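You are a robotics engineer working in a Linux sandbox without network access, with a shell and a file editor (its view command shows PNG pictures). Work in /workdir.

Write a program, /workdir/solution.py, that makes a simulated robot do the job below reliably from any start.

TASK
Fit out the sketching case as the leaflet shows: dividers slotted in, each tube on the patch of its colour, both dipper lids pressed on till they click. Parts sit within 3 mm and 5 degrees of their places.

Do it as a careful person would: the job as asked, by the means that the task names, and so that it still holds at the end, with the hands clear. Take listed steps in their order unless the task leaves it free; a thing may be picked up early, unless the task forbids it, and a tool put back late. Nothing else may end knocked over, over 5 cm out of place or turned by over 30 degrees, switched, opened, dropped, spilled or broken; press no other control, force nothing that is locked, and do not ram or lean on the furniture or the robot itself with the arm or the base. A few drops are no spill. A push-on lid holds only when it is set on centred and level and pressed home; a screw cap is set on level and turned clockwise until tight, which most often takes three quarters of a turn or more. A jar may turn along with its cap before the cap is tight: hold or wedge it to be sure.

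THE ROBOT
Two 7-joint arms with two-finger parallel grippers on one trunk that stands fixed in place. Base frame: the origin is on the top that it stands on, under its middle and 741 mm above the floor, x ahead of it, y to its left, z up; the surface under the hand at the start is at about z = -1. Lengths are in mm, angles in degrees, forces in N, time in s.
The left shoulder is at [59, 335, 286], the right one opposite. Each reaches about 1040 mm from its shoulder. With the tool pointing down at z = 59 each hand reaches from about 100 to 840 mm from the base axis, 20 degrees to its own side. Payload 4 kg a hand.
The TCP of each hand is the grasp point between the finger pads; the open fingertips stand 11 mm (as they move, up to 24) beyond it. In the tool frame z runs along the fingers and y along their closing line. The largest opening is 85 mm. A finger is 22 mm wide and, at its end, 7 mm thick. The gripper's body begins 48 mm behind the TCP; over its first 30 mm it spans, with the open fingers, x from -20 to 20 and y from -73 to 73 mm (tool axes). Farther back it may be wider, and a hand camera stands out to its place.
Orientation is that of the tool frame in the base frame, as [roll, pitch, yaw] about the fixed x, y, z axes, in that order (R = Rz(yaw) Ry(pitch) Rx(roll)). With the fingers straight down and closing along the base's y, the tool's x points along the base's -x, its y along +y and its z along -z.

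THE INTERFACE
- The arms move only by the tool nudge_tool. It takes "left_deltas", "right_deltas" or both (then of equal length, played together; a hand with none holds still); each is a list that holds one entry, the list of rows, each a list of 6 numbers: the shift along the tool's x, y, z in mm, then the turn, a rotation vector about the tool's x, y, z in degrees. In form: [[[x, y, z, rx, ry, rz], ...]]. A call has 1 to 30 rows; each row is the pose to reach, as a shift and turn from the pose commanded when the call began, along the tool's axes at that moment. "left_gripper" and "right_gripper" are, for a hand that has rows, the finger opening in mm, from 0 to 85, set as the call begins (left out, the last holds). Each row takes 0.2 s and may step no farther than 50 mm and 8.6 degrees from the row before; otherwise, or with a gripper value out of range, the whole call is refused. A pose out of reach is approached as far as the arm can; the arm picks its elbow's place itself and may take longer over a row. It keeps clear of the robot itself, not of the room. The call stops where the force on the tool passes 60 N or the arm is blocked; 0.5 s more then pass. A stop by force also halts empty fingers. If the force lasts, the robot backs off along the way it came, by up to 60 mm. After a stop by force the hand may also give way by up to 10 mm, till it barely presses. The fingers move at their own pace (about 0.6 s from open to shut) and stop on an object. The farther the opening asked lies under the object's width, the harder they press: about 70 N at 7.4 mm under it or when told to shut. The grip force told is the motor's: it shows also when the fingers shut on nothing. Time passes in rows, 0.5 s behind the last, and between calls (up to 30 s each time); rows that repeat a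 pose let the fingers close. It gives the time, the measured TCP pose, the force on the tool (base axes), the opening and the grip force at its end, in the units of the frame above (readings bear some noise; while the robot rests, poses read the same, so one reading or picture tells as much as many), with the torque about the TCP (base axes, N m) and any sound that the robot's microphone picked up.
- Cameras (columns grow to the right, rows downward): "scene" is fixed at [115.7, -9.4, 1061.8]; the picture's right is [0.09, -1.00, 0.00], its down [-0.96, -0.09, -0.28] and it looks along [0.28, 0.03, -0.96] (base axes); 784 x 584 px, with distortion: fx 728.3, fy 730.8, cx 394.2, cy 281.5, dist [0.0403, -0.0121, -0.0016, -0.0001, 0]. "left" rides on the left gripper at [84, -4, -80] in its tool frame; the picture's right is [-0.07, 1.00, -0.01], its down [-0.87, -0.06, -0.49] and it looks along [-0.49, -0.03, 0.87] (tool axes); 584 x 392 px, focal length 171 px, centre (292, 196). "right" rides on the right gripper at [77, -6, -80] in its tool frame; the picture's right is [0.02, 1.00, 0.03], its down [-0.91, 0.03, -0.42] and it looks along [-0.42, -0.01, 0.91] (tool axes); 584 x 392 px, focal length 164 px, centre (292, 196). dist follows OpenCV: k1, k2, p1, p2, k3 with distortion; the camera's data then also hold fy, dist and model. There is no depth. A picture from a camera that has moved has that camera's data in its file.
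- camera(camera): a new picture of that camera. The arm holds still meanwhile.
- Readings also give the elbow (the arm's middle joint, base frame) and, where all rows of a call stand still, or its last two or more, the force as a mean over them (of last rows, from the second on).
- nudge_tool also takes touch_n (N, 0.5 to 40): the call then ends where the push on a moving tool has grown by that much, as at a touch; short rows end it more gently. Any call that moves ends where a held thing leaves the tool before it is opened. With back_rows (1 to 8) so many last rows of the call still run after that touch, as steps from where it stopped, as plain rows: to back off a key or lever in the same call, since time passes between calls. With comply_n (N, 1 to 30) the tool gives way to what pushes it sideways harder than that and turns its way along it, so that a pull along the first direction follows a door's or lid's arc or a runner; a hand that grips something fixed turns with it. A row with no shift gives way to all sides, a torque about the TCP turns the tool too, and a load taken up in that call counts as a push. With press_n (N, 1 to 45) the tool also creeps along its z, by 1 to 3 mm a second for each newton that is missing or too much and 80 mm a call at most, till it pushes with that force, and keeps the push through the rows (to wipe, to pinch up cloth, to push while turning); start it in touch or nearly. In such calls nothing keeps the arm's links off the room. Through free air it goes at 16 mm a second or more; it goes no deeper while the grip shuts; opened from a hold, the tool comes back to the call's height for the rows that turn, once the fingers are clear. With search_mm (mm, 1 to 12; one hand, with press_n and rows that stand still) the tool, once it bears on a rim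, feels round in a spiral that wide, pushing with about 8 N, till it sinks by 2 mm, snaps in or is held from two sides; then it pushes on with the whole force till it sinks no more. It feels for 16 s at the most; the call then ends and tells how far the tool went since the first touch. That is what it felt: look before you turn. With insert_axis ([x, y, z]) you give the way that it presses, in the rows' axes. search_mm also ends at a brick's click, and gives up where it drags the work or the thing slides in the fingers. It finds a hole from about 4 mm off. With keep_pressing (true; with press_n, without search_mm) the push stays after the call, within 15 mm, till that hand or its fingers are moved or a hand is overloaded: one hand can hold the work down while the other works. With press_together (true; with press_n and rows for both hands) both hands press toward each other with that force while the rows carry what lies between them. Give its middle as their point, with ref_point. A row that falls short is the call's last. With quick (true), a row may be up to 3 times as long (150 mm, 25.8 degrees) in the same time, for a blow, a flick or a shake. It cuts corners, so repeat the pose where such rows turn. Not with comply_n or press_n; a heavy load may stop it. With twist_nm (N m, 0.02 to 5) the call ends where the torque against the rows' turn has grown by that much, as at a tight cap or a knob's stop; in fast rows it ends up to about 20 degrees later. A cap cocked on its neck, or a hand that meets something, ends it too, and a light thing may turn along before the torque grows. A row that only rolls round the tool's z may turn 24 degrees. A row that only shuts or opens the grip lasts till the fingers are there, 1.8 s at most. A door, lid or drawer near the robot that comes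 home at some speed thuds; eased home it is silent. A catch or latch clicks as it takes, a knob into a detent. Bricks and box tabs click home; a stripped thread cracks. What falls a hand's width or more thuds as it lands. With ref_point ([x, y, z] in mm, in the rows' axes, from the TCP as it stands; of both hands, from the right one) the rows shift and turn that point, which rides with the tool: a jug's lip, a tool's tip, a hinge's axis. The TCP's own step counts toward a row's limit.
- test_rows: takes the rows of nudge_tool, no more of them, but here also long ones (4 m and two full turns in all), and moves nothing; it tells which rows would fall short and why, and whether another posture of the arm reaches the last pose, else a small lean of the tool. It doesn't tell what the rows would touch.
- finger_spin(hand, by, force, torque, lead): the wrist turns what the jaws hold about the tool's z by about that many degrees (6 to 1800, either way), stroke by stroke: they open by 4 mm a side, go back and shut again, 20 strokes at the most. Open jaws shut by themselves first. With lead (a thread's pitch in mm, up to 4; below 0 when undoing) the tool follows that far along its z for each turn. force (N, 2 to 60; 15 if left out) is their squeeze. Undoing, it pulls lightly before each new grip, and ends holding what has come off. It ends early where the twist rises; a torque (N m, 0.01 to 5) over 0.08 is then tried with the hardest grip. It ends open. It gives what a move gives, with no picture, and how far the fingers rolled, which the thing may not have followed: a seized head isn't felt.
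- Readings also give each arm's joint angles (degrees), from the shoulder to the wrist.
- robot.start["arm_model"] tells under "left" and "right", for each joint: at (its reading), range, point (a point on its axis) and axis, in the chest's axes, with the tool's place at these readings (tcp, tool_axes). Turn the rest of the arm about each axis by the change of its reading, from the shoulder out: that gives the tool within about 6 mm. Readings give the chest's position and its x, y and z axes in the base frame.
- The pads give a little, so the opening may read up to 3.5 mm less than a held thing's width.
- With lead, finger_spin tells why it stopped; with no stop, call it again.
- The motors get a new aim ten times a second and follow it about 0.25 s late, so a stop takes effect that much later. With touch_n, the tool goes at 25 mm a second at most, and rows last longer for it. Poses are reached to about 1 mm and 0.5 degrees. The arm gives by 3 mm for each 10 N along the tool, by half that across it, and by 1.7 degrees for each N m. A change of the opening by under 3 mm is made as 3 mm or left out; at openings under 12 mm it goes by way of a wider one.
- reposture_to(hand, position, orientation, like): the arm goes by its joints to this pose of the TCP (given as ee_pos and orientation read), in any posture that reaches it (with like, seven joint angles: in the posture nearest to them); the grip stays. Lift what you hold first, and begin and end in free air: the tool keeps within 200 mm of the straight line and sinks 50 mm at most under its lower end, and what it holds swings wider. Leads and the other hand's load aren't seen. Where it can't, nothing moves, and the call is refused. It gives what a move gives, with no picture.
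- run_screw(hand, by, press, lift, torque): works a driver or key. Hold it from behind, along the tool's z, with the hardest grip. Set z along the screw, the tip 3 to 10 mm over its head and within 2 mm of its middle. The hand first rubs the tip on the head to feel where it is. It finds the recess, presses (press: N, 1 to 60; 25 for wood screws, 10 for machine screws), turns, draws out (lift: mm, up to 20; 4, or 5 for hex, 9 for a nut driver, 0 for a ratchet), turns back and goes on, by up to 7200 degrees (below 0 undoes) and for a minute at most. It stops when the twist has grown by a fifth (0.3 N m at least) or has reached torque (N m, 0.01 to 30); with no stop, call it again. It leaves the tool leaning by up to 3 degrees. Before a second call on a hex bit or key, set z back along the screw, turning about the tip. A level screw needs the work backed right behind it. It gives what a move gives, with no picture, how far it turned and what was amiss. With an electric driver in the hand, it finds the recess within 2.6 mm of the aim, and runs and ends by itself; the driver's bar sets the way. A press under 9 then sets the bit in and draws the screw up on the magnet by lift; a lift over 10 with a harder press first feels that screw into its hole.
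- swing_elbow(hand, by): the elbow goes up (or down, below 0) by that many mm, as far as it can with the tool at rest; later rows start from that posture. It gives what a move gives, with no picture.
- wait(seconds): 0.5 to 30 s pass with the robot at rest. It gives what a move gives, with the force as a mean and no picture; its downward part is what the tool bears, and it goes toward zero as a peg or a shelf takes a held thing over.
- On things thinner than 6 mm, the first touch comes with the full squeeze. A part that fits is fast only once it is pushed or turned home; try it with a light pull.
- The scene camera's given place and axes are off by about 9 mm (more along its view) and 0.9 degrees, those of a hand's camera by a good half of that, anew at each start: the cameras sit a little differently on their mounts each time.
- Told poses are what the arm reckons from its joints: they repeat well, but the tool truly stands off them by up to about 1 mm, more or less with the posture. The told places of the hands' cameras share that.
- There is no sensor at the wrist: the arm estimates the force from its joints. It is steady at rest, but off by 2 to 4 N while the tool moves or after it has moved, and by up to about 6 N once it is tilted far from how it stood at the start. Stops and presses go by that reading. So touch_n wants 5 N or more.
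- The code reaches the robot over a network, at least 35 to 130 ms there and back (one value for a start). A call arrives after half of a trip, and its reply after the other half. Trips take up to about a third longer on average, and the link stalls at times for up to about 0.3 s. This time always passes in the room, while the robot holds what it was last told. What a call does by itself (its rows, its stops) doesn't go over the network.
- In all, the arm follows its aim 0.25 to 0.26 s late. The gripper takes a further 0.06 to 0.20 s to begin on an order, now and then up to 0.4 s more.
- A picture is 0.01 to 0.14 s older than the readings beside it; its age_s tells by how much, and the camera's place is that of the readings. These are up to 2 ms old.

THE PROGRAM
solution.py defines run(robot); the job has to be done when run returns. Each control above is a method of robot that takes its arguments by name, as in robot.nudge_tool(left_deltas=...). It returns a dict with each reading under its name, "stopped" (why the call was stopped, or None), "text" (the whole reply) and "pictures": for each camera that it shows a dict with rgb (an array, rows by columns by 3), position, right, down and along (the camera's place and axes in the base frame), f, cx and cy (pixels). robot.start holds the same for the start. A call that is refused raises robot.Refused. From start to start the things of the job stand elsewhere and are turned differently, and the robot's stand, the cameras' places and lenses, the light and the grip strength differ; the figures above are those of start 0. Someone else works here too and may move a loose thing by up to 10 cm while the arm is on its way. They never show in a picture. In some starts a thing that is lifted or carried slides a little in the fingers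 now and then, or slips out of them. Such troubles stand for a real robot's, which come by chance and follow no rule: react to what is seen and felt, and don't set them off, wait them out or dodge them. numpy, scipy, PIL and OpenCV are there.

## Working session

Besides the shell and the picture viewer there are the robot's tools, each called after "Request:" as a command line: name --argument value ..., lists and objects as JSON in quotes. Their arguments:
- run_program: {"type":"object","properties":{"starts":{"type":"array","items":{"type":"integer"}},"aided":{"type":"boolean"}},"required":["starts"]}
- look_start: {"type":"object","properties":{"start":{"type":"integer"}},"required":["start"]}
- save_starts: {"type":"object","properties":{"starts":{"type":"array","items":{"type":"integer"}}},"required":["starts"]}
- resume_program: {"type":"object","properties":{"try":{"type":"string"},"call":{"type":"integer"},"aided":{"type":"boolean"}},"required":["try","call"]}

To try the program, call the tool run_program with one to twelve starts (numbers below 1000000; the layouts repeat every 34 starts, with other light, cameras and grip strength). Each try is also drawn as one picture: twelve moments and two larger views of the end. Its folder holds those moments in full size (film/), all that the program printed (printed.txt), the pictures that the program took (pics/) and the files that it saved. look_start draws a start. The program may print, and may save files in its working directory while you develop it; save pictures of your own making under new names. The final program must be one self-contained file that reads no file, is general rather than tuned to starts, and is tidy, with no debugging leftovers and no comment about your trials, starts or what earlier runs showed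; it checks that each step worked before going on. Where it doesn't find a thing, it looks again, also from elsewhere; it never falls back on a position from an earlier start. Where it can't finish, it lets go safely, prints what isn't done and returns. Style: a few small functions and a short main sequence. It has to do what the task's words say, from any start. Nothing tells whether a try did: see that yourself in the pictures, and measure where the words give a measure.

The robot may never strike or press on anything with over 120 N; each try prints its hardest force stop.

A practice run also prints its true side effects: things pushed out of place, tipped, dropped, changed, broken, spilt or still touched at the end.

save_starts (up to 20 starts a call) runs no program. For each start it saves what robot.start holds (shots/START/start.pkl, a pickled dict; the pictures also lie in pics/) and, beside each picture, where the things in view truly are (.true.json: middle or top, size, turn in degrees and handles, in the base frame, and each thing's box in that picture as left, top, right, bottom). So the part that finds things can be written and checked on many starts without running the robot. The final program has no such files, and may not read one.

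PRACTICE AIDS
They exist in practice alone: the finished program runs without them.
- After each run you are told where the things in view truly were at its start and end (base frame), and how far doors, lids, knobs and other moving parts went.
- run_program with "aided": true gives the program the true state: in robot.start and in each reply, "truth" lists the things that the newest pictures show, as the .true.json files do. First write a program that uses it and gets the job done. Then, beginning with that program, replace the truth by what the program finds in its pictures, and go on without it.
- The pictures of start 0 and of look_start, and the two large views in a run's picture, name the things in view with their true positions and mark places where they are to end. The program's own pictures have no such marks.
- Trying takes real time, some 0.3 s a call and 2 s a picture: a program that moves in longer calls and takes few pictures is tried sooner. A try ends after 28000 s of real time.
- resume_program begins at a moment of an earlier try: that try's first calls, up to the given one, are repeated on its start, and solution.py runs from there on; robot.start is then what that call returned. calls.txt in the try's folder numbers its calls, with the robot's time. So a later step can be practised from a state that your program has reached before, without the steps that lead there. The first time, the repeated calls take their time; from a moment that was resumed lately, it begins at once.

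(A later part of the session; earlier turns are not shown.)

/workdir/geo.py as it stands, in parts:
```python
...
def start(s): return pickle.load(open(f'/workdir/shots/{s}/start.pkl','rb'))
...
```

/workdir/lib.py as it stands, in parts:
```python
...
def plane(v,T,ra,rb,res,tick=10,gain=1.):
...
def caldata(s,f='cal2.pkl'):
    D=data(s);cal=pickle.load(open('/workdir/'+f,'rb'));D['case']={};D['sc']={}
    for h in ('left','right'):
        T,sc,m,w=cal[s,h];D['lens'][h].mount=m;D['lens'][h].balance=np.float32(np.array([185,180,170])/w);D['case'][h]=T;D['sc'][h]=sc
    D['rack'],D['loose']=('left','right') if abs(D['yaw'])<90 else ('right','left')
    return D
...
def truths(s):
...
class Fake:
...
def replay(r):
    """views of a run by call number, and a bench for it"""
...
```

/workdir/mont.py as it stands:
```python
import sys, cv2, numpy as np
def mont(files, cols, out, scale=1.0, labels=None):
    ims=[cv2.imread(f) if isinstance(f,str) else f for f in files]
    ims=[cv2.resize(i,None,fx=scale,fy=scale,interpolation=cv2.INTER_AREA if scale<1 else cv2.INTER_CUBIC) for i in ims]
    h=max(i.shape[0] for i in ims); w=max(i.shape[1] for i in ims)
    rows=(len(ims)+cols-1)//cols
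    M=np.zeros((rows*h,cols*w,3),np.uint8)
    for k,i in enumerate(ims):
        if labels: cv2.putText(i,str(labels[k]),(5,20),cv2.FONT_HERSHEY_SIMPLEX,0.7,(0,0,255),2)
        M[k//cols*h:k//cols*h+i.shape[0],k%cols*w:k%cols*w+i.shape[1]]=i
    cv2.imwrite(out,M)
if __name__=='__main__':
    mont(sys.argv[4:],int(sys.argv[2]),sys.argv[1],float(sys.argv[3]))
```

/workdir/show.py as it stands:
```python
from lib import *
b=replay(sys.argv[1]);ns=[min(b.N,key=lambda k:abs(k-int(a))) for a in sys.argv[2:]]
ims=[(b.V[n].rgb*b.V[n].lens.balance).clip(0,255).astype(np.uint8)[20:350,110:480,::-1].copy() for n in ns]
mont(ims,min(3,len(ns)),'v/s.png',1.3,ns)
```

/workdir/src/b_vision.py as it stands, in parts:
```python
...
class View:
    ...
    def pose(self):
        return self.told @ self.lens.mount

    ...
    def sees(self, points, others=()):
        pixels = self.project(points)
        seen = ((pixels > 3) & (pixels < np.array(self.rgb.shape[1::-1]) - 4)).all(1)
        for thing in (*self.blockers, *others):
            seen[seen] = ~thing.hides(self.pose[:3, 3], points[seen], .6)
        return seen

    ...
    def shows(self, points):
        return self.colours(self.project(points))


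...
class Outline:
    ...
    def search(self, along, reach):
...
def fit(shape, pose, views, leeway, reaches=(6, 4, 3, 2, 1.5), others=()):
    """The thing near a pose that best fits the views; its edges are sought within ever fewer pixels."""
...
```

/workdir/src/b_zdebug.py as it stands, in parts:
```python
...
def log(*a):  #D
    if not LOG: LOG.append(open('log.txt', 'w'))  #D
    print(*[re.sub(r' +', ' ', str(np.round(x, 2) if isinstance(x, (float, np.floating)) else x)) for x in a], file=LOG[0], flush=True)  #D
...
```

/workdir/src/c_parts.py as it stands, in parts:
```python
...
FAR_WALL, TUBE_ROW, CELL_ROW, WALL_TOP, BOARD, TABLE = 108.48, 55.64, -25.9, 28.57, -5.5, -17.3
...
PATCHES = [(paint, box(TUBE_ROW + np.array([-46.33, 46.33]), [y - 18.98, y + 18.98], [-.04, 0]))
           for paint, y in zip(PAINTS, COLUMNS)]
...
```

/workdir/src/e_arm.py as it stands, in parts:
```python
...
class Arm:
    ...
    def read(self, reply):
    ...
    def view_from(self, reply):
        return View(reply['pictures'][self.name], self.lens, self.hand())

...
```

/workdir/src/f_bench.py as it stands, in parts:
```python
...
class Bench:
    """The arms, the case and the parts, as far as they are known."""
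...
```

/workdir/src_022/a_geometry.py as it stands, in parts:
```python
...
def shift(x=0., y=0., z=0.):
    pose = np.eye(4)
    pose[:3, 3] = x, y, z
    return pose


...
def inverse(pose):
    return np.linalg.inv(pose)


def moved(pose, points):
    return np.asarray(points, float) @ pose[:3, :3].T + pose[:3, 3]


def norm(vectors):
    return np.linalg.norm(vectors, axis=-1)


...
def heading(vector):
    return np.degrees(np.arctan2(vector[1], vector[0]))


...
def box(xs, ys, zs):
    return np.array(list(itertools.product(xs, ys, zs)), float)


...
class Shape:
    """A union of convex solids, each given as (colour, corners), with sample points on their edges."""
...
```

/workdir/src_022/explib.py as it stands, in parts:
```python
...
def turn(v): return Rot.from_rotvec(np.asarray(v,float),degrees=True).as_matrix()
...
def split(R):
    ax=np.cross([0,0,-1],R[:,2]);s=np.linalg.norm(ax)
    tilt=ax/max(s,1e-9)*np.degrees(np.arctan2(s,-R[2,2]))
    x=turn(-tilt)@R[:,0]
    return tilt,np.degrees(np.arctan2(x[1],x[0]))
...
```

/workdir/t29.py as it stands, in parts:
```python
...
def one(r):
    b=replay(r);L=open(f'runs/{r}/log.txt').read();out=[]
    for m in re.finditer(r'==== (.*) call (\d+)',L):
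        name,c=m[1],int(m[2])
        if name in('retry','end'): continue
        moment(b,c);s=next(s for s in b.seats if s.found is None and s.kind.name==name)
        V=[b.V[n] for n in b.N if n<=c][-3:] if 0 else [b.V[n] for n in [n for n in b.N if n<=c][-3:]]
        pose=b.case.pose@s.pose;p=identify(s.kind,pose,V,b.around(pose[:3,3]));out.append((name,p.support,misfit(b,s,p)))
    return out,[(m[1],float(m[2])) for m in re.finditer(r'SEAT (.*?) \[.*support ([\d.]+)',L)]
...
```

View /workdir/v/s.png

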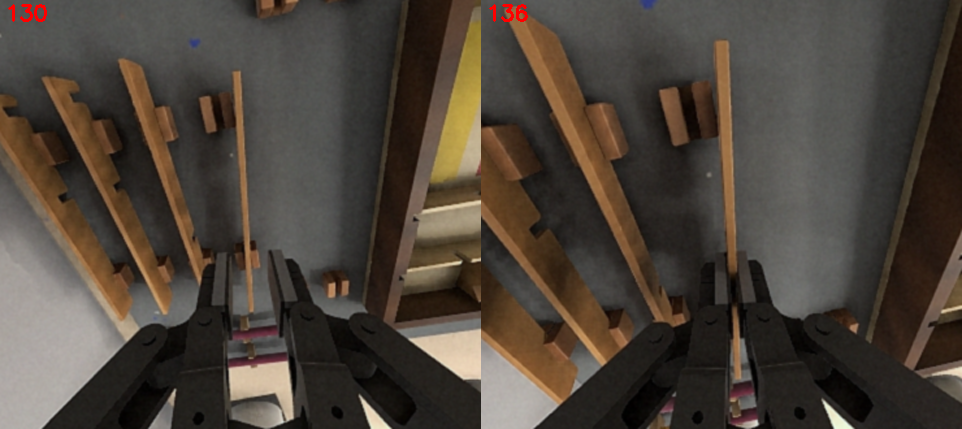

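```bash
cd /workdir && cat src/d_search.py && cat src/b_zdebug.py lib.py
```

```text
# ---------------------------------------------------------------- finding parts

GRID = 1.5


def edge_field(image, noise):
    """The edges of an image as two maps (cosine and sine of twice their direction), fading out at the noise."""
    gx, gy = (cv2.Sobel(image, -1, 1 - k, k, scale=.25).reshape(*image.shape[:2], -1) for k in (0, 1))
    energy = (gx * gx + gy * gy).sum(2) + noise ** 2
    return [(gx * gx - gy * gy).sum(2) / energy, 2 * (gx * gy).sum(2) / energy]


class Plans:
    """Edges and colours in level planes round a frame, as a mean over views: sharp for what lies in the plane."""
    NEARNESS = 2e-6, 2e-5  # solid angles of a square mm at which a view counts not at all, and in full

    def __init__(self, views, frame, extent):
        xs, ys = np.meshgrid(*(np.arange(-half, half, GRID) for half in extent))
        self.views, self.frame, self.points, self.made = views, frame, np.dstack([xs, ys, 0 * xs]), {}

    def maps(self, view, points, colours):
        rgb = view.shows(points)
        return edge_field(rgb, 12) + [likeness(rgb, colour) for colour in colours]

    def at(self, height, colours):
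        key = round(height), *colours
        if key not in self.made:
            points = moved(self.frame @ shift(z=height), self.points)
            coarse, total, weights = points[2::5, 2::5], 0, .05
            for view in self.views:
                rays = view.pose[:3, 3] - coarse
                seen = view.sees(coarse.reshape(-1, 3)).reshape(coarse.shape[:2])
                weight = cv2.resize(np.float32(seen * ramp(rays[..., 2] / norm(rays) ** 3, *self.NEARNESS)), points.shape[1::-1])
                total, weights = total + weight * np.array(self.maps(view, points, colours)), weights + weight
            self.made[key] = np.float32(total / weights)
        return self.made[key]


class Changes(Plans):
    """The same maps for what has come to show since earlier views from the same places."""
    NEARNESS = 0, 5e-6

    def __init__(self, earlier, views, frame, extent):
        super().__init__(views, frame, extent)
        self.earlier = {view: (old, view.rgb.mean((0, 1)) / old.rgb.mean((0, 1))) for view, old in zip(views, earlier)}

    def change(self, view, points):
        old, gain = self.earlier[view]
        return view.shows(points) - gain * old.shows(points)

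    def amount(self, points):
        return sum(norm(self.change(view, points)).mean() for view in self.views)

    def maps(self, view, points, colours):
        change, rgb = self.change(view, points), view.shows(points)
        return edge_field(change, 10) + [ramp(norm(change), 8, 30) * (.5 + .5 * likeness(rgb, colour)) for colour in colours]


def correlate(maps, filters):
    return sum(cv2.filter2D(m, -1, f, borderType=cv2.BORDER_CONSTANT) for m, f in zip(maps, filters))


def templates(shape, colours, attitude):
    """What the plan maps should show of a shape in that attitude, as one filter for each map."""
    half = int(norm(shape.corners).max() / GRID) + 6
    masks, edges = {colour: np.zeros((2 * half + 1,) * 2, np.float32) for colour in colours}, 0
    for colour, hull in zip(shape.colours, shape.hulls):
        if colour in masks:
            mask = np.zeros((2 * half + 1,) * 2, np.uint8)
            corners = np.int32(16 * (moved(attitude, hull.points)[:, :2] / GRID + half))
            mask = np.float32(cv2.fillConvexPoly(mask, cv2.convexHull(corners), 255, cv2.LINE_AA, 4)) / 255
            masks[colour], edges = np.maximum(masks[colour], mask), edges + np.array(edge_field(mask, .7))
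    filters, area = list(edges / np.hypot(*edges).sum()), sum(mask.sum() ** .5 for mask in masks.values())
    for colour, mask in masks.items():
        ring = cv2.dilate(mask, np.ones((9, 9))) - mask
        contrast = 0 if colour == 'steel' else .7
        filters.append((mask / mask.sum() - contrast * ring / ring.sum()) * mask.sum() ** .5 / area)
    return filters


def stances(kind, scale):
    """The poses over a point of the board in which a part may be laid out."""
    if kind.family in ('divider', 'brush'):
        yaws, height = ((0,), 13) if kind.family == 'divider' else ((-90, 90), 8)
        return [shift(z=height * scale) @ turn(z=yaw + skew) for yaw in yaws for skew in np.arange(-12, 12.1, 1.5)]
    return [shift(z=level * scale) @ turn(z=yaw) @ kind.rest
            for level in (TABLE, BOARD) for yaw in range(0, 360, 360 if kind.round else 15)]


def fallen_stances(kind):
    rolls = (0, 90) if kind.family == 'divider' else (0,)
    yaws = np.arange(0, 360 / len(rolls), 360 if kind.round else 350 / kind.half[0])
    return [shift(z=z) @ turn(z=yaw) @ turn(x=roll) for z in (-6, 7, 20, 33) for yaw in yaws for roll in rolls]


def sightings(kind, plans, poses):
    """Likely poses of a part, best first."""
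    colours = sorted({colour for colour in kind.colours if colour})
    best = which = 0
    for index, pose in enumerate(poses):
        top = moved(pose, kind.corners)[:, 2].max()
        maps = plans.at(top if kind.round or kind.family == 'divider' else pose[2, 3], colours)
        score = correlate(maps, templates(kind, colours, pose))
        best, which = np.maximum(score, best), np.where(score > best, index, which)
    while best.max() > .12:
        peak = np.unravel_index(best.argmax(), best.shape)
        pose = shift(*plans.points[peak]) @ poses[which[peak]]
        STATE['score'] = best[peak]  #D
        yield plans.frame @ pose
        offsets = (plans.points - plans.points[peak]) @ pose[:3, :3]
        best[(abs(offsets) < .6 * kind.half + 8).all(2)] = 0


def nearest_views(views, point, count=6):
    seeing = [view for view in views if view.sees(point + box([-12, 12], [-12, 12], [0])).all()]
    return sorted(seeing, key=lambda view: norm(view.pose[:3, 3] - point))[:count]


def settled(kind, pose, ground):
    """The pose in which a part would rest there, be it level or leaning over the board's edge."""
    pose, (low, high) = inverse(ground.pose) @ pose, ground.shape.hulls[0].points[[0, -1]]
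    for step in (4, .5):
        leans = Rotation.from_rotvec(step * box(range(-8, 9), range(-8, 9), [0]), degrees=True).as_matrix()
        points = kind.points @ (leans @ pose[:3, :3]).transpose(0, 2, 1) + pose[:3, 3]
        on_board = ((points > low) & (points < high))[..., :2].all(2)
        rises = (np.where(on_board, high[2], low[2]) - points[..., 2]).max(1)
        pose[:3, :3] = leans[rises.argmin()] @ pose[:3, :3]
        pose[2, 3] += rises.min()
    return ground.pose @ pose


def best_of(things):
    return max(things, key=lambda thing: thing.support)


def notch_contrast(kind, pose, views):
    """How much the places where a divider would have its notches differ from the wood beside them."""
    total = 0
    for view, notch in itertools.product(views, kind.notches):
        face = np.sign(moved(inverse(pose), view.pose[:3, 3])[1]) * kind.half[1]
        spots = moved(pose, notch + box([0, -5.5, 5.5], [face], [0]))
        if view.sees(spots).all():
            rgb = view.shows(spots[None])[0]
            total += norm(rgb[1:] - rgb[0]).min()
    return total


def fit_among(kind, pose, views, reaches, others, leeway=(8, 8, 6, 12, 12, 10)):
    """A fit that loses its support as far as the part would reach into other things."""
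    part = fit(kind, pose, views, kind.fixable * leeway, reaches, others)
    points = moved(part.pose, kind.points)
    part.support *= ramp(min([thing.distance(points).min() for thing in others], default=0), -7, -2)
    return part


def identify(kind, pose, views, others, ground=None):
    """The best fit of a part near a pose; one that rests on the ground, else at the pose's height, is preferred."""
    def resting_near(start):
        start = settled(kind, start, ground) if ground else start
        return fit_among(kind, start, views, (4, 3, 2, 1.5), others, (8, 8, .7, .5, .5, 10))
    pivot = moved(pose, [0, 0, kind.half[2] * kind.round])
    steps = [(0, 0, 0), *box([-3.5, 3.5], [-3.5, 3.5], [0])]
    leans = [(0, 0, 0)] + [side * pose[:3, k] * min(20, 900 / kind.half[1 - k]) for k in (0, 1) for side in (-1, 1)]
    resting = resting_near(best_of(resting_near(shift(*step) @ pose) for step in steps).pose)
    leaning = [fit_among(kind, about(pivot, lean) @ pose, views, (7, 5, 3, 2), others) for lean in leans]
    free = fit_among(kind, best_of([resting] + leaning).pose, views, (3, 2, 2, 1.5), others)
    STATE['both'] = np.array([resting.support, free.support])  #D
    ends = box([-1, 1], [0], [0]) * kind.half
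    only_rolled = not kind.round and norm(moved(free.pose - resting.pose, ends)).max() < 4
    if kind.family == 'tube' and not ground:
        needed = .4
    elif only_rolled and ground:  # a slim part's roll shows poorly in its outline
        needed = .6
    else:
        needed = 1.05 if kind.half[0] > 60 else .9 if ground else .75
    part = resting if resting.support > needed * free.support else free
    if kind.family == 'divider' and ground:
        ways = [part.pose @ turn(*half_turn) for half_turn in 180 * np.eye(4)[:, :3]]
        way = max(ways, key=lambda way: notch_contrast(kind, way, views))
        part = resting_near(way) if part is resting else fit_among(kind, way, views, (3, 2, 1.5), others)
    return part


def tumbled(kind, pose, views, others):
    """The likeliest poses of a part that lies anyhow, near a pose."""
    parts = []
    for *jitter, spin, pitch, roll in np.random.default_rng(0).uniform(-1, 1, (500, 6)):
        place = pose[:3, 3] + np.multiply(jitter, [6, 8, 16])
        yaw = heading(pose[:, 0]) + 180 * (spin if kind.round else spin > 0)
        attitude = turn(z=yaw) @ turn(y=pitch * abs(pitch) * 1800 / kind.half[0] * (not kind.round)) @ turn(x=180 * roll)
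        parts.append(Thing(kind, shift(*place) @ attitude))
    for reaches, blockers, keep in (((8, 5), (), 50), ((6, 4, 3, 2), others, 3)):
        parts = [fit_among(kind, part.pose, views, reaches, blockers) for part in parts]
        parts = sorted(parts, key=lambda part: -part.support)[:keep]
    return [part.pose for part in parts]


import pickle, time, re  #D
np.set_printoptions(suppress=True, precision=2, linewidth=250)  #D
LOG, SEEN, STATE = [], [], {}  #D
def log(*a):  #D
    if not LOG: LOG.append(open('log.txt', 'w'))  #D
    print(*[re.sub(r' +', ' ', str(np.round(x, 2) if isinstance(x, (float, np.floating)) else x)) for x in a], file=LOG[0], flush=True)  #D
def trace(arm, reply):  #D
    STATE['reply'] = reply  #D
    if reply['t'] > 0: STATE['calls'] = STATE.get('calls', 0) + 1  #D
    known = ('left', 'right', 'chest', 'text', 'pictures', 'stopped', 'truth', 'arm_model', 'stops so', 'hardest')  #D
    extra = {k: v for k, v in reply.items() if k != 't' and not k.startswith(known)}  #D
    at = arm.pose if arm.room is None else inverse(arm.room.pose) @ arm.pose  #D
    log('   .', STATE.get('calls'), arm.name[0], 't', reply['t'], at[:3, 3], 'az', heading(at[:, 0]), swing(-UP, at[:3, 2])[:2], 'F', arm.force, 'M', arm.torque, 'w', arm.opening, arm.squeeze, 'J', arm.joints.round().astype(int), (arm.stopped or '').split('as much as')[0], extra or '')  #D
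def record(arm, view, reply):  #D
    STATE['truth'] = reply.get('truth', [])  #D
    STATE['calls'] = view.number = STATE.get('calls', 0) + 1  #D
    if not arm: SEEN.append(dict(n=view.number, hand='scene', held=None, truth=[]))  #D
    else: SEEN.append(dict(n=view.number, hand=arm.name, tool=arm.pose, w=arm.opening, truth=STATE['truth'], held=arm.held and (arm.held.shape.name, arm.held.pose)))  #D
    log('   . %d' % view.number, 'picture' if arm else 'scene')  #D
    save()  #D
def told(part, frame):  #D
    p = inverse(frame) @ part.pose  #D
    s = '%s %s yaw %.1f tilt %s support %.2f' % (part.shape.name, p[:3, 3].round(1), heading(p[:, 0]), swing(UP, p[:3, 2])[:2].round(1), part.support)  #D
    return s  #D
def dump(bench, name):  #D
    log('====', name, 'call', STATE['calls'], 'cpu', time.process_time(), 'MB', __import__('resource').getrusage(0).ru_maxrss // 1024)  #D
    STATE['bench'] = bench  #D
    STATE.setdefault('moments', {})[STATE['calls']] = dict(case=bench.case.pose, loose=[(p.shape.name, p.pose) for p in bench.loose], found=[s.found for s in bench.seats], lost={k.name: p.pose for k, p in bench.lost.items()})  #D
    save()  #D
def save():  #D
    bench = STATE.get('bench')  #D
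    if bench: start = bench.arms[0].robot.start  #D
    if bench: pickle.dump(dict(seen=SEEN, moments=STATE['moments'], model=start['arm_model'], chest=start['chest position'], scale=bench.scale, board=bench.board, case=bench.case.pose, lens={a.name: (a.lens.mount, a.lens.balance) for a in bench.arms}), open('state.pkl', 'wb'))  #D
def true_one(kind, pose):  #D
    near = [t for t in STATE['truth'] if all(w in t['name'] for w in kind.name.split()) and 'centre' in t]  #D
    return min(near, key=lambda t: norm(t['centre'] - pose[:3, 3]), default=None)  #D
def true_hold(arm, pose):  #D
    t = true_one(arm.held.shape, pose)  #D
    if t: log('truehold', arm.held.shape.name, (t['centre'] - pose[:3, 3]) @ arm.pose[:3, :3], 'tilt', t.get('tilt'), norm(swing(pose[:3, 2], UP)))  #D
def true_seat(bench, seat):  #D
    pose = bench.case.pose @ seat.pose; t = true_one(seat.kind, pose)  #D
    if t: log('trueseat', seat.kind.name, (t['centre'] - pose[:3, 3]) @ pose[:3, :3], 'yaw', (t.get('yaw', 0) - heading(pose[:, 0]) + 45) % 90 - 45, 'tilt', t.get('tilt'))  #D
def true_miss(part):  #D
    t = true_one(part.shape, part.pose)  #D
    return t and 'true %s tilt %s' % ((t['centre'] - part.position).round(), t.get('tilt'))  #D
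def sabotage(bench, arm, stops): pass  #D
import os;os.environ["OPENBLAS_NUM_THREADS"]="1"
import pickle,glob,sys,time
from mont import mont
for f in sorted(glob.glob('/workdir/src/[a-z]_*.py')): exec(compile(open(f).read(),f,'exec'))
np.set_printoptions(suppress=True,precision=2,linewidth=200)
def data(s):
    f=sorted(glob.glob(f'/workdir/runs/0[01]*_start{s}/views.pkl'))[-1]
    D=pickle.load(open(f,'rb'));D['lens']={h:Lens() for h in ('left','right')};D['V']=[]
    for v in D['views']:
        T=shift(*v['p']);T[:3,:3]=v['R'];w=View(v,D['lens'][v['hand']],Thing(gripper(round(v['w'])),T));w.tag=v['tag'];w.hand=v['hand'];D['V'].append(w)
    return D
STARTS=[0,1,2,3,4,5,6,7,8,9,10,11,12,13,19,24]
def draw(view,things,s=2,crop=None,reach=1.5,others=(),size=None):
    pts=[]
    for t in things:
        o=Outline(t,view,reach,others)
        pts+=[(p,(0,255,0) if st>.5 and abs(off)<.7 else (0,0,255)) for p,off,st in zip(o.pixels,o.offset,o.strength)]
    x0,y0,x1,y1=0,0,584,300
    if crop:
        c=view.project(things[0].position);x0,y0=int(c[0]-crop),int(c[1]-crop);x1,y1=x0+2*crop,y0+2*crop
    M=np.float32([[s,0,s*(.5-x0)-.5],[0,s,s*(.5-y0)-.5]])
    im=cv2.warpAffine((view.rgb*view.lens.balance).clip(0,255).astype(np.uint8)[:,:,::-1],M,(int(s*(x1-x0)),int(s*(y1-y0))),flags=cv2.INTER_CUBIC)
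    for p,c in pts:
        q=np.round(M@[*p,1]).astype(int);cv2.circle(im,tuple(int(a) for a in q),1 if s>2.5 else 0,c,-1)
    return im
def plane(v,T,ra,rb,res,tick=10,gain=1.):
    A=np.arange(*ra,res);B=np.arange(*rb,res);AA,BB=np.meshgrid(A,B)
    P=moved(T,np.stack([AA,BB,0*AA],-1))
    vs=v if isinstance(v,list) else [v]
    im=np.mean([w.colours(w.project(P)) for w in vs],0)
    im=(im*gain).clip(0,255).astype(np.uint8)[:,:,::-1].copy()
    if not tick: return im
    for t in range(int(np.ceil(ra[0]/tick))*tick,int(ra[1]),tick):
        u=int(round((t-ra[0])/res));cv2.putText(im,str(t),(u-10,12),0,.35,(0,255,255))
        for t2 in range(int(np.ceil(rb[0]/tick))*tick,int(rb[1]),tick): cv2.circle(im,(u,int(round((t2-rb[0])/res))),1,(255,255,0),-1)
    for t in range(int(np.ceil(rb[0]/tick))*tick,int(rb[1]),tick):
        u=int(round((t-rb[0])/res));cv2.putText(im,str(t),(2,u+4),0,.35,(0,255,255))
    return im
def caldata(s,f='cal2.pkl'):
    D=data(s);cal=pickle.load(open('/workdir/'+f,'rb'));D['case']={};D['sc']={}
    for h in ('left','right'):
        T,sc,m,w=cal[s,h];D['lens'][h].mount=m;D['lens'][h].balance=np.float32(np.array([185,180,170])/w);D['case'][h]=T;D['sc'][h]=sc
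    D['rack'],D['loose']=('left','right') if abs(D['yaw'])<90 else ('right','left')
    return D
def dimrows(make,dims,scale,shape):
    """displacement (n,3,k) of the shape's samples per unit of each dim"""
    base=make(**dims);W=[]
    J=np.zeros((len(shape.points),3,len(dims)))
    dS=[[ (np.array(b[1],float)-np.array(a[1],float))/.01*scale for a,b in zip(base,make(**{**dims,k:dims[k]+.01}))] for k in dims]
    for i,(o,p,d) in enumerate(zip(shape.owner,shape.points,shape.along)):
        C=shape.hulls[o].points;t=(C-p)@d;on=norm(C-p-t[:,None]*d)<1e-4
        a=np.flatnonzero(on&(t<0))[0];b=np.flatnonzero(on&(t>0))[0];f=-t[a]/(t[b]-t[a])
        J[i]=np.array([s[o][a]*(1-f)+s[o][b]*f for s in dS]).T
    return J
def fitdims(make,dims,jobs,reaches,sig=2.,cal=False,fixed=()):
    """jobs: dicts with pose, scale, views, leeway, others"""
    d0=np.array(list(dims.values()),float);dims=dict(dims);K=len(dims)
    sg=np.array([1e-4 if k in fixed else sig for k in dims])
    for reach in reaches:
        H=np.diag(1/sg**2);g=-(np.array(list(dims.values()))-d0)/sg**2;back=[];per=[]
        for j in jobs:
            sh=Shape(make(**dims),j['scale']);th=Thing(sh,j['pose']);J=dimrows(make,dims,j['scale'],sh);j['thing']=th
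            O=[Outline(th,v,reach,j.get('others',())) for v in j['views']]
            A=np.vstack([np.c_[sensitivity(th.pose,o.points,o.gradients()),-sensitivity(o.view.pose,o.points,o.gradients()),(o.gradients()*(o.points-th.position)).sum(1)] for o in O])[:,:13 if cal else 6]
            B=np.vstack([np.einsum('nj,njk->nk',o.gradients()@th.pose[:3,:3],J[o.index]) for o in O])
            r=np.concatenate([o.offset for o in O]);w=np.concatenate([o.length*o.strength*(.3+.7*o.match)/(1+(o.offset/max(.3,reach/5))**2) for o in O])
            N=inverse((A.T*w)@A+np.diag(1/np.square(j['leeway'])));AB=(A.T*w)@B;Ar=(A.T*w)@r
            Hj=(B.T*w)@B-AB.T@N@AB;gj=(B.T*w)@r-AB.T@N@Ar;H+=Hj;g+=gj;back.append((N,AB,Ar));per.append(np.linalg.solve(Hj+np.diag(1/sg**2),gj));j['mad']=np.median(abs(r[w>.1]))
        dd=np.linalg.solve(H,g);dims={k:v+x for (k,v),x in zip(dims.items(),dd)}
        for j,(N,AB,Ar) in zip(jobs,back):
            st=N@(Ar-AB@dd);j['pose']=nudged(j['pose'],st)
            if cal: L=j['views'][0].lens;L.mount=nudged(L.mount,st[6:]);j['scale']*=1+st[12]
    print(' '.join('%s=%.2f(%.2f)'%(k,v,s) for (k,v),s in zip(dims.items(),np.std(per,0))))
    return dims
def aimed(v,p,half,px=300):
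    """the view re-aimed at a point, upright"""
    d=unit(p-v.pose[:3,3]);r=unit(np.cross(d,UP));T=shift(*p);T[:3,:3]=np.transpose([r,np.cross(d,r),d])
    return plane(v,T,(-half,half),(-half,half),2*half/px,0,1.15)
def truths(s):
    import json
    out=[]
    for s2 in (s%34,s%34+34):
        for f in glob.glob(f'/workdir/shots/{s2}/pics/*.true.json'):
            d=json.load(open(f));d=d if isinstance(d,list) else d['things']
            for t in d:
                if not any(t['name']==u['name'] and norm(np.subtract(t['centre'],u['centre']))<15 for u in out) and 'centre' in t: out.append(t)
    return out
def named(name,T): return [t for t in T if all(w in t['name'] for w in name.split()) and (name!='dipper' or 'lid' not in t['name'])]
def log(*a): pass
class Fake:
    class Refused(Exception): pass
    def __init__(s,n): s.start=pickle.load(open(f'/workdir/shots/{n}/start.pkl','rb'));s.start.setdefault('stopped',None);s.start.setdefault('text','')
def fake_moves(hist):
    def rep(self,pose,joints): hist.append((self.name[0],int(abs(joints-self.joints).max())));self.pose,self.joints=pose,joints;return True
    def mv(self,*poses,**k): self.pose=poses[-1];q=self.solve(self.pose,self.joints);self.joints=q if q is not None else self.joints
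    Arm.reposture=rep;Arm.move=mv;Arm.picture=lambda self: self.joints
def replay(r):
    """views of a run by call number, and a bench for it"""
    import json
    d=glob.glob(f'/workdir/runs/{r}')[0];S=pickle.load(open(d+'/state.pkl','rb'));L={};V={}
    for h,(m,w) in S['lens'].items(): L[h]=Lens();L[h].mount,L[h].balance=m,w
    class Lazy(dict):
        def __missing__(s,n):
            i,e=next((i,e) for i,e in enumerate(S['seen']) if e['n']==n);f=sorted(glob.glob(d+'/pics/*.png'),key=lambda f:int(f.split('/')[-1].split('_')[0]))[3+i][:-4];p=json.load(open(f+'.json'));p['rgb']=cv2.imread(f+'.png')[:,:,::-1]
            v=s[n]=View(p,L[e['hand']],*([Thing(gripper(round(e['w'])),e['tool'])] if 'w' in e else []));v.number=n;v.hand=e['hand'];return v
    b=Bench.__new__(Bench);b.scale=sc=S['scale'];b.board=S['board'];b.case=Thing(Shape(empty_case(),sc),S['case']);b.ground=Thing(Shape(GROUND,sc),b.board);b.stands=Thing(Shape(stands(),sc),b.board);b.seats=leaflet(sc);b.loose=[]
    b.K={x.kind.name:x.kind for x in b.seats};b.V=Lazy();b.N=[e['n'] for e in S['seen']];b.S=S
    return b
def moment(b,call):
    M=b.S['moments'][max(c for c in b.S['moments'] if c<=call)];b.case.pose=M['case'];b.loose=[Thing(b.K[n],p) for n,p in M['loose']];b.lost={b.K[n]:Thing(b.K[n],p) for n,p in M.get('lost',{}).items()}
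    for s,f in zip(b.seats,M['found']): s.found=f
    return b
def armed(b):
    """fake arms for a replayed bench"""
    b.hist=[];fake_moves(b.hist);f=Fake(0);f.start['arm_model']=b.S['model'];f.start['chest position']=b.S['chest'];b.arms=l,r=Arm(f,'left'),Arm(f,'right');l.partner,r.partner=r,l
    b.set_board(b.board);b.rack_arm,b.open_arm=(l,r) if b.board[0,0]>0 else (r,l);b.failed_grasps=[];b.overviews=[]
    def g(self,o): self.opening=o
    Arm.grip=g
    return b
```

```bash
cd /workdir && cat > t35.py <<'E'
import glob,re
for f in sorted(glob.glob('runs/0*/log.txt')):
    L=open(f).read().split('\n');seen=''
    for i,l in enumerate(L):
        if l.startswith('seen'): seen=l
        if l.startswith('gripped'):
            F=[re.search(r'F \[([^]]*)\]',x) for x in L[i-1:i+3]];F=[[float(v) for v in m[1].split()] for m in F if m]
            if len(F)==3 and min(F[1][2],F[2][2])<-4.5: print(f[5:-8],l,[x[2] for x in F],seen[5:75])
E
python3 t35.py; grep -h "^seen short" runs/0*_start{0,34}/log.txt | cut -c1-80 | awk '$0~/ 24[0-9]\./'; python3 show.py 023_start7 206 208
```

```text
018_start12 gripped blue tube -0.64 17.6 [-2.2, -4.8, -2.7] blue tube [-190. -388.6 -5.3] yaw -38.0 tilt [ 24.4 -21.2] support 0.7
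018_start12 gripped lid 0.22 17.1 [-2.1, -3.5, -4.9] lid [ -1.7 -328.8 0.6] yaw -0.0 tilt [ 0.3 -0.2] support 0.63 moved [ 
018_start12 gripped soap -0.09 17.7 [-1.6, -5.6, -2.8] soap [-128.4 -194.6 7.1] yaw 0.0 tilt [-0. -0.] support 0.78 moved [ 0
019_start1 gripped dipper 15.4 77.8 [-0.1, -7.5, -7.0] dipper [-24.4 98.9 10.1] yaw 178.3 tilt [173.1 -48.4] support 0.75 mov
023_start0 gripped short divider 0.22 65.7 [0.5, -18.7, -20.5] short divider [ 14.7 244.4 12.4] yaw 173.8 tilt [-0.8 0.2] support 0.8
023_start0 gripped short divider 0.22 65.7 [0.0, -17.4, -0.7] short divider [126.2 233.8 12.5] yaw 170.9 tilt [-12.6 2. ] support 0.
023_start9 gripped short divider -0.15 51.5 [-0.4, -9.3, -0.7] short divider [ 21.4 277.7 13.8] yaw -173.7 tilt [-0.2 -0.2] support 0
seen short divider [ 14.7 244.4 12.4] yaw 173.8 tilt [-0.8 0.2] support 0.88 mov
```

View /workdir/v/s.png

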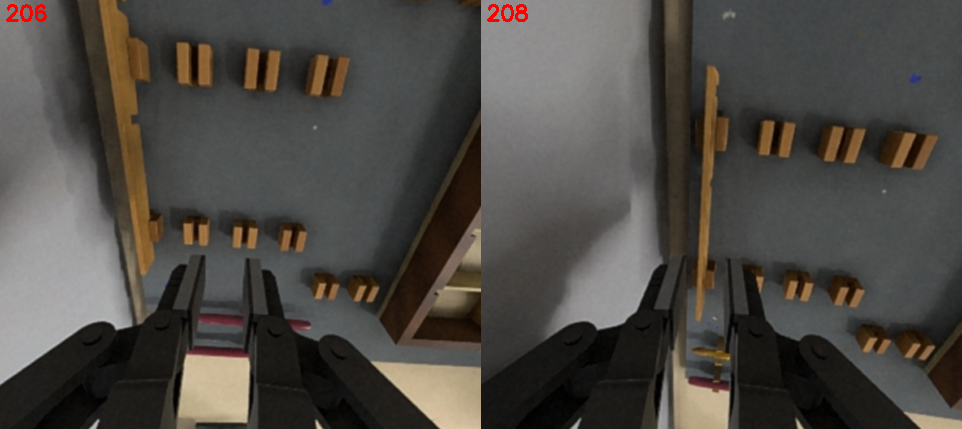

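```bash
cd /workdir && ls -d runs/*_start0 runs/*_start34; python3 - <<'E'
from lib import *
import json
for s in range(0,54):
    T=truths(s) if s<34 else None
    if T is None: break
    d=[t for t in T if 'divider' in t['name']]
    c=[t for t in T if 'case' in t['name']]
    y0=np.median([ (t.get('yaw',0)+45)%90-45 for t in d])
    odd=[(t['name'],round((t.get('yaw',0)+45)%90-45-y0,1),t.get('tilt')) for t in d if abs((t.get('yaw',0)+45)%90-45-y0)>1.5]
    print(s,len(d),round(y0),odd,end=' | ')
print()
print(sorted({t['name'] for s in range(34) for t in truths(s)}))
E
```

```text
runs/004_start0
runs/006_start0
runs/006_start34
runs/007_start0
runs/008_start0
runs/009_start0
runs/023_start0
0 6 -6 [('long divider', np.float64(-3.0), 2), ('short divider', np.float64(-6.0), 1)] | 1 6 7 [] | 2 6 -5 [] | 3 6 6 [] | 4 6 4 [] | 5 6 6 [] | 6 6 -6 [('long divider', np.float64(4.0), 2)] | 7 6 -4 [] | 8 6 6 [] | 9 6 2 [('short divider', np.float64(6.0), 0)] | 10 6 4 [('long divider', np.float64(-3.0), 2), ('long divider', np.float64(-3.0), 2)] | 11 6 4 [] | 12 6 6 [('long divider', np.float64(4.0), 2)] | 13 6 3 [] | 14 6 -6 [] | 15 6 0 [] | 16 6 -6 [] | 17 6 1 [] | 18 6 -2 [] | 19 6 1 [] | 20 6 -5 [] | 21 6 -2 [] | 22 6 1 [] | 23 6 5 [] | 24 6 -1 [('short divider', np.float64(6.0), 0)] | 25 6 2 [] | 26 6 3 [] | 27 6 -5 [] | 28 6 -5 [] | 29 6 -6 [] | 30 6 -3 [] | 31 6 -4 [] | 32 6 -1 [] | 33 6 6 [] | 
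['blue gouache tube', 'green gouache tube', 'long divider', 'low-tack tape roll', 'red gouache tube', 'round sponge', 'short divider', 'travel brush', 'water dipper', 'white gouache tube', 'yellow gouache tube']
```

```bash
cd /workdir && grep -E "^ *\. (205|207|209|210) " runs/023_start7/log.txt | cut -c1-220; cat > t36.py <<'E'
from lib import *
import re
ims=[];names=[]
for r in ['023_start7','023_start4','023_start6','023_start9','023_start11','022_start23']:
    if not glob.glob('runs/'+r): continue
    b=replay(r)
    ns=[e['n'] for e in b.S['seen'] if 'tool' in e and e['n']<260 and 340<moved(inverse(b.board),e['tool'][:3,3])[1] and e['tool'][2,3]<150]
    print(r,b.scale,ns,b.board[:3,3],heading(b.board[:,0]))
    for n in ns[:1]:
        ims.append(plane(b.V[n],b.board@shift(z=TABLE*b.scale),(-60,180),(360,460),.5,20));names.append(r[4:])
    L=open(f'runs/{r}/log.txt').read().split('\n')
    for l in L:
        m=re.match(r' *\. (\d+) \w t \S+ \[ *(\S+) +(\S+) +(\S+) *\]',l)
        if m and float(m[3])>345 and float(m[4])<100 and int(m[1])<260: print('   ',re.sub(r' t \S+| J .*','',l)[:130])
mont(ims,2,'v/s.png',1,names)
E
python3 t36.py | grep -v "^    " 
```

```text
 . 205 l t 324.4 [-10.68 298.93 95.66] az -0.09 [0. 0.2] F [1. 0.1 1.5] M [-0.32 0.35 0.04] w 20.0 0.2 J [ 0 31 0 106 0 43 3]  
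 . 207 l t 325.6 [ 22.57 353.63 85.26] az 0.01 [ 5.4 -0.4] F [-3.6 -8.5 0.2] M [ 0.34 -0.28 -0.06] w 20.0 0.0 J [ 0 35 4 100 5 44 3]  
 . 209 l t 326.9 [ 26.3 354.69 69.56] az -0.59 [ 5.9 -0.46] F [ -4.6 -17.4 9.7] M [ 1.6 -0.49 -0.08] w 20.0 1.6 J [ 1 37 4 100 5 42 3]  
 . 210 l t 327.9 [ 26.98 355.03 67.86] az -0.59 [ 6.59 -0.76] F [-2.6 -0.1 1.7] M [-0.25 -0.22 -0.14] w 20.0 0.1 J [ 2 37 5 101 6 41 2] stopped in row 1 (left hand): the force on the tool changed by  
023_start7 0.9912278150880368 [58, 152, 208] [481.27  25.03  11.84] -3.9111025138818536
023_start4 0.9830719550676549 [60, 154, 210, 216] [519.09  53.69  11.71] 4.220019855414445
023_start6 1.027670326694868 [58, 206, 212] [456.83 -21.86   9.08] -5.722505103102672
023_start9 0.9873432655583457 [59] [473.5   26.69  11.34] 2.2228448517074884
023_start11 1.003577020151028 [57, 203, 210] [352.26  56.66  16.69] 4.217339045804984
022_start23 0.9794693693934268 [60, 155, 211, 217] [437.11  71.5   10.3 ] 4.966305664393095
```

View /workdir/v/s.png

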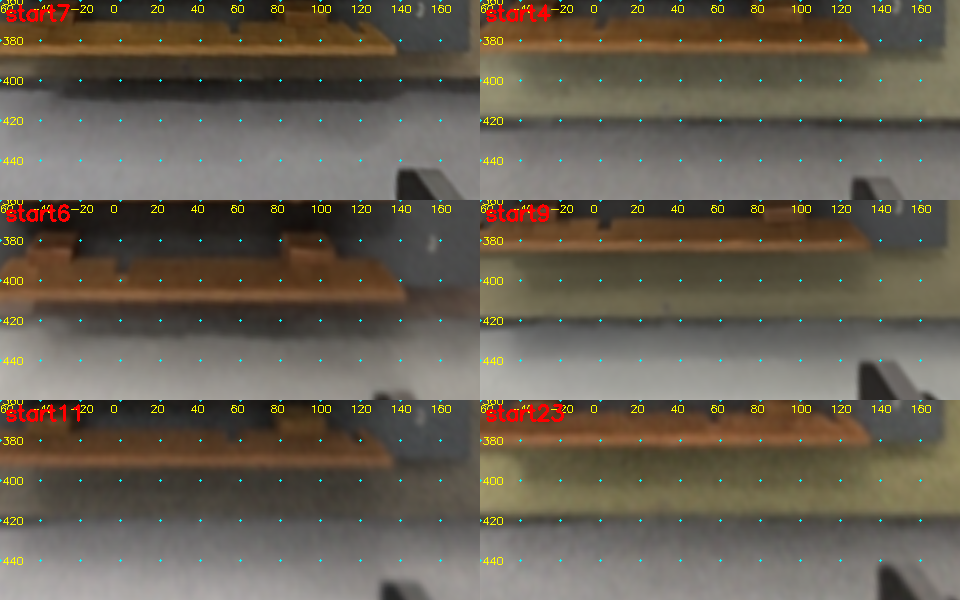

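```bash
cd /workdir && cat > t37.py <<'E'
from lib import *
ims=[];names=[]
for s in list(range(34))+[41]:
    f=Fake(s);b=Bench(f)
    p=f.start['pictures']
    # the board from the true dividers
    d=[t for t in truths(s) if 'divider' in t['name']]
    v=b.arms[0 if b.board[0,0]>0 else 1].view_from(f.start)
    c=fit(Shape(PATCHES[:4]),b.case.pose,[v],[30,30,5,.01,.01,5],(10,6,4,2));B=shift(*c.position)@turn(z=heading(c.pose[:,0]))
    ims.append(plane(v,B@shift(z=TABLE)@turn(z=90),(350,470),(-40,220),1,0));names.append(s)
    for y in (400,420): ims[-1][::6,y-350]=(0,0,255)
mont(ims,12,'v/s.png',1,names)
E
python3 t37.py
```

```text
(no output)
```

View /workdir/v/s.png

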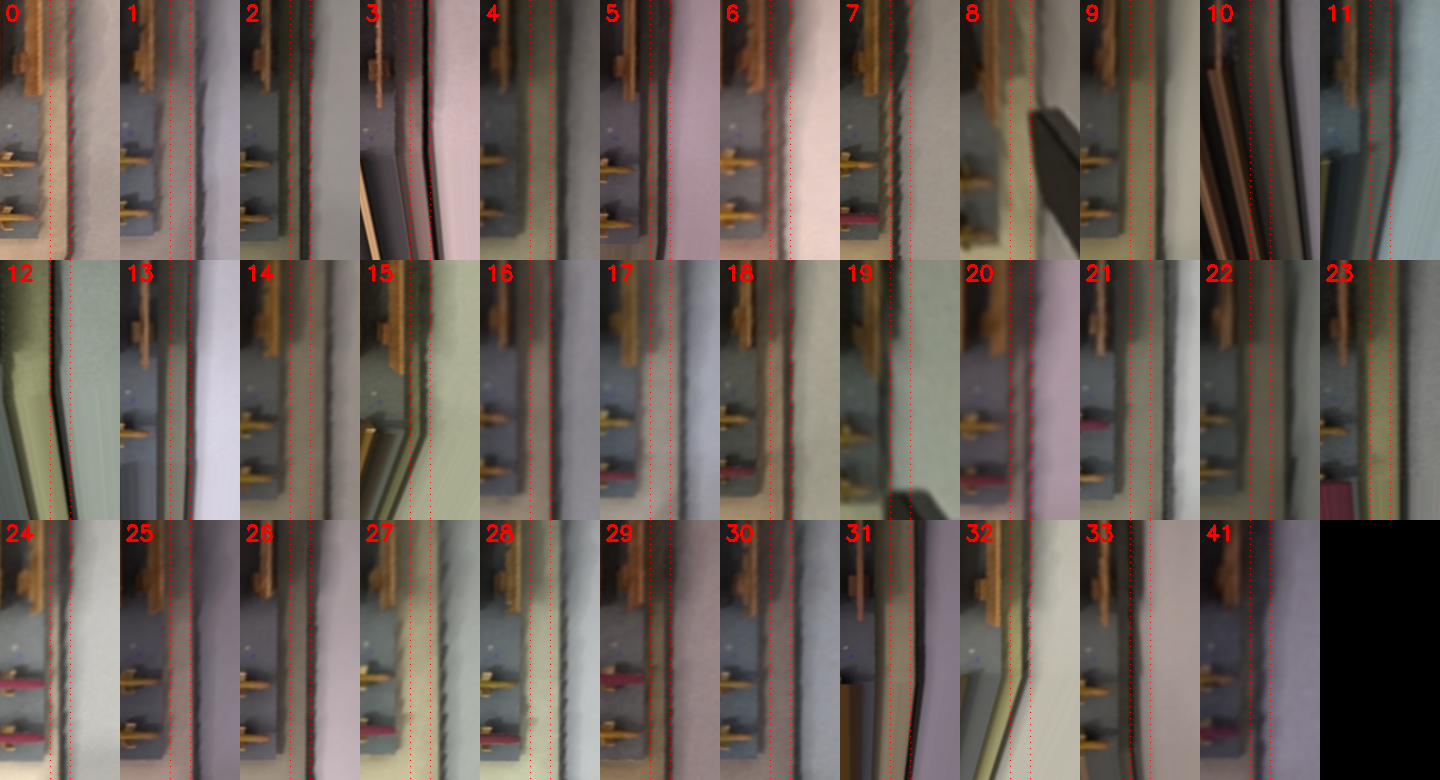

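```bash
cd /workdir && cat > t38.py <<'E'
import glob,re
for f in sorted(glob.glob('runs/0[12]*/log.txt')):
    L=open(f).read().split('\n')
    for i,l in enumerate(L):
        m=re.match(r'seen short divider \[ *(\S+) +(\S+)',l)
        if m and float(m[2])>345:
            out=[]
            for x in L[i-2:i+9]:
                g=re.search(r'az +\S+ \[ *(\S+) .*F \[ *(\S+) +(\S+) +(\S+) *\] M.* w (\S+)',x)
                if g: out.append('%.0f/%.0f'%(float(g[3]),float(g[4])));lean=g[1]
                if x.startswith('gripped'): out.append('G'+x[22:]+' lean '+lean)
            print(f[5:-8].replace('_start','/'),m[2],*out)
E
python3 t38.py | sort -t/ -k2 -n | cut -c1-110
```

```text
023/0 363.7 -0/2 1/-0 2/0 0/1
014/1 356.8 2/-1 1/-0 1/0 3/1 G0.02 73.3 lean 0.2 0/0 1/-1
018/1 357. 2/-1 1/0 2/2 3/2 G0.01 73.3 lean 0.2 1/0 1/-0
019/1 356.9 1/0 2/1 3/-1 4/-0 G0.01 73.3 lean 0.6 3/-1 2/-2
022/1 356.6 3/-1 2/0 3/0 6/-0 G0.01 73.5 lean 0.5 1/-2 2/0
022/2 378.2 2/0 2/0 0/2 -0/2 2/3 G0.09 35.3 lean 11.2 1/2 1/1
018/3 373.7 1/-0 0/-0 0/2 0/2 G0.21 48.6 lean 8.7 -2/-0 0/0
019/3 374. -0/1 1/-1 -0/2 -0/1 G0.24 48.5 lean 11.3 1/-1 -0/-1
023/4 362.1 1/-2 1/-1 2/-0 2/-0 G-0.04 77.3 lean 4.2 2/-2 2/-1
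018/5 379.5 0/0 1/-0 1/1 2/1 G-0.12 82.4 lean 11.3 1/0 1/-1
022/5 379.4 -1/2 0/2 -0/2 1/2 G-0.11 82.4 lean 14.4 -0/0 -0/0
014/6 379.3 -1/0 -1/0 -0/2 -2/2 G0.07 29.1 lean 14. 0/1 -1/0
023/6 379.1 -0/1 0/1 0/1 2/2 G0.09 28.8 lean 13.8 1/-0 1/-1
023/7 364.3 -8/0 -17/10 -0/2 2/0 0/1
014/8 360.9 1/-1 0/0 0/1 1/0 G-0.13 32.4 lean 0.4 0/0 0/0
018/8 360.5 1/0 -0/1 -0/1 -0/0 G-0.14 33.3 lean 0.8 -1/-1 -1/0
023/9 363.9 -1/-1 -1/-1 -1/-0 -2/0 -1/-0 G-0.15 51.8 lean 4.3 -1/-1 -1/-1
022/10 358.5 1/-1 -1/-1 -0/0 3/-1 G-0.23 76.6 lean -0.5 1/0 0/-2
023/11 367.2 0/0 0/0 0/-1 1/-0 0/-1 G0.29 28.4 lean 7.3 3/-2 -0/-2
018/12 357.4 -1/0 0/-0 0/0 0/-0 G-0.09 44.2 lean -0.3 -1/1 0/0
022/12 357.6 0/-1 1/0 -0/-1 -0/-0 G-0.11 44.5 lean 0.2 -0/-0 1/-0
022/14 354.1 1/1 1/3 2/3 3/3 G-0.06 79.4 lean -0.9 1/-1 0/-0
019/15 380.7 2/-0 2/1 1/-1 4/1 G0.06 39.7 lean 13.7 0/-3 1/-1
022/15 381. 2/-1 0/2 1/-1 2/-0 G0.05 39.8 lean 14.4 0/-1 1/-1
022/20 379.3 -0/2 -0/-0 2/2 3/1 G-0.03 47.1 lean 13.9 1/-2 -0/-2
022/21 354.9 -2/-1 -1/-1 -0/0 -0/-0 G-0.08 78.6 lean -0.2 -0/-1 -2/-1
022/23 360.2 -0/-2 1/-2 2/-3 6/-3 G0.28 18.3 lean 3.4 2/-3 2/-4
018/26 369.7 1/0 1/0 1/0 -0/0 G0.16 63.9 lean 8. 1/-2 1/-1
019/26 369.6 2/-0 2/-0 0/0 0/0 G0.18 63.0 lean 8.1 1/-2 0/-2
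022/32 377.5 0/-0 1/0 0/-1 -1/2 G-0.0 58.6 lean 13.3 0/-0 1/-1
```

```bash
cd /workdir && cat > t39.py <<'E'
from lib import *
done=set();ims=[];names=[]
def wall(views,board,sc):
    ys=np.arange(380,460.)
    spots=moved(board,box(np.linspace(-190,160,36),ys,[TABLE*sc])).reshape(-1,len(ys),3)
    rows=[view.shows(line[None])[0].sum(1) for view in views for line in spots if view.sees(line).all() and norm(view.pose[:3,3]-line[0])<320]
    P=np.log(np.array(rows)+10)
    st=np.median(P[:,4:]-P[:,:-4],0)
    return ys[2:-2],st,np.exp(np.median(P,0)),len(rows)
def rep(s,views,board,sc):
    ys,st,pr,n=wall(views,board,sc)
    k=[i for i in range(1,len(st)-1) if st[i]>=st[i-1] and st[i]>st[i+1] and st[i]>.08]
    print(s,n,'edge %.0f'%(385*sc),[(int(ys[i]),round(float(st[i]),2)) for i in k])
for r in sorted(glob.glob('runs/0*/state.pkl'))[::-1]:
    r=r[5:-10];s=int(r.split('start')[1].split('_')[0])
    if s in done: continue
    try:
        b=replay(r);views=[b.V[e['n']] for e in b.S['seen'] if 'tool' in e and e['n']<70 and moved(inverse(b.board),e['tool'][:3,3])[1]>100]
    except Exception as e: continue
    if len(views)<3: continue
    done.add(s);rep(s,views,b.board,b.scale)
for s in (13,19,24):
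    D=caldata(s);T=D['case'][D['rack']];rep(s,[v for v in D['V'] if v.hand==D['rack']],T,D['sc'][D['rack']])
E
python3 t39.py | sort -n
```

```text
0 78 edge 383 [(394, 0.1)]
1 91 edge 374 [(387, 0.13), (424, 0.11)]
2 96 edge 396 [(421, 0.11), (428, 0.09)]
3 55 edge 391 [(398, 0.08), (401, 0.09), (424, 0.24)]
4 74 edge 378 [(387, 0.1), (390, 0.1), (405, 0.09), (424, 0.16)]
5 107 edge 396 [(421, 0.13), (426, 0.11), (430, 0.08)]
6 100 edge 396 [(421, 0.13), (423, 0.1), (425, 0.11), (430, 0.08)]
7 111 edge 382 [(402, 0.1), (406, 0.09), (409, 0.09)]
8 84 edge 379 [(389, 0.16), (405, 0.12), (423, 0.3)]
9 91 edge 380 [(390, 0.1), (392, 0.11), (423, 0.17)]
10 87 edge 378 [(391, 0.09)]
11 105 edge 386 [(422, 0.13)]
12 73 edge 376 [(386, 0.12), (425, 0.1)]
13 112 edge 391 [(423, 0.15), (427, 0.13)]
14 91 edge 371 [(383, 0.17), (423, 0.13)]
15 118 edge 400 [(422, 0.14)]
16 97 edge 386 [(387, 0.08), (389, 0.09), (395, 0.09), (397, 0.1), (425, 0.12)]
17 112 edge 373 [(385, 0.11)]
18 88 edge 389 [(392, 0.11), (403, 0.1), (423, 0.11), (427, 0.09)]
19 104 edge 396 [(414, 0.13)]
19 126 edge 397 [(411, 0.08), (415, 0.12)]
20 104 edge 399 [(426, 0.11), (429, 0.09)]
21 62 edge 372 [(384, 0.1), (397, 0.12), (422, 0.14)]
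22 109 edge 372 [(386, 0.11), (425, 0.09), (429, 0.1)]
23 69 edge 377 [(388, 0.09), (391, 0.09), (423, 0.13)]
24 105 edge 402 [(430, 0.1)]
25 129 edge 385 [(390, 0.14)]
26 107 edge 387 [(398, 0.09), (422, 0.13)]
27 107 edge 374 [(384, 0.1)]
32 101 edge 396 [(426, 0.09)]
```

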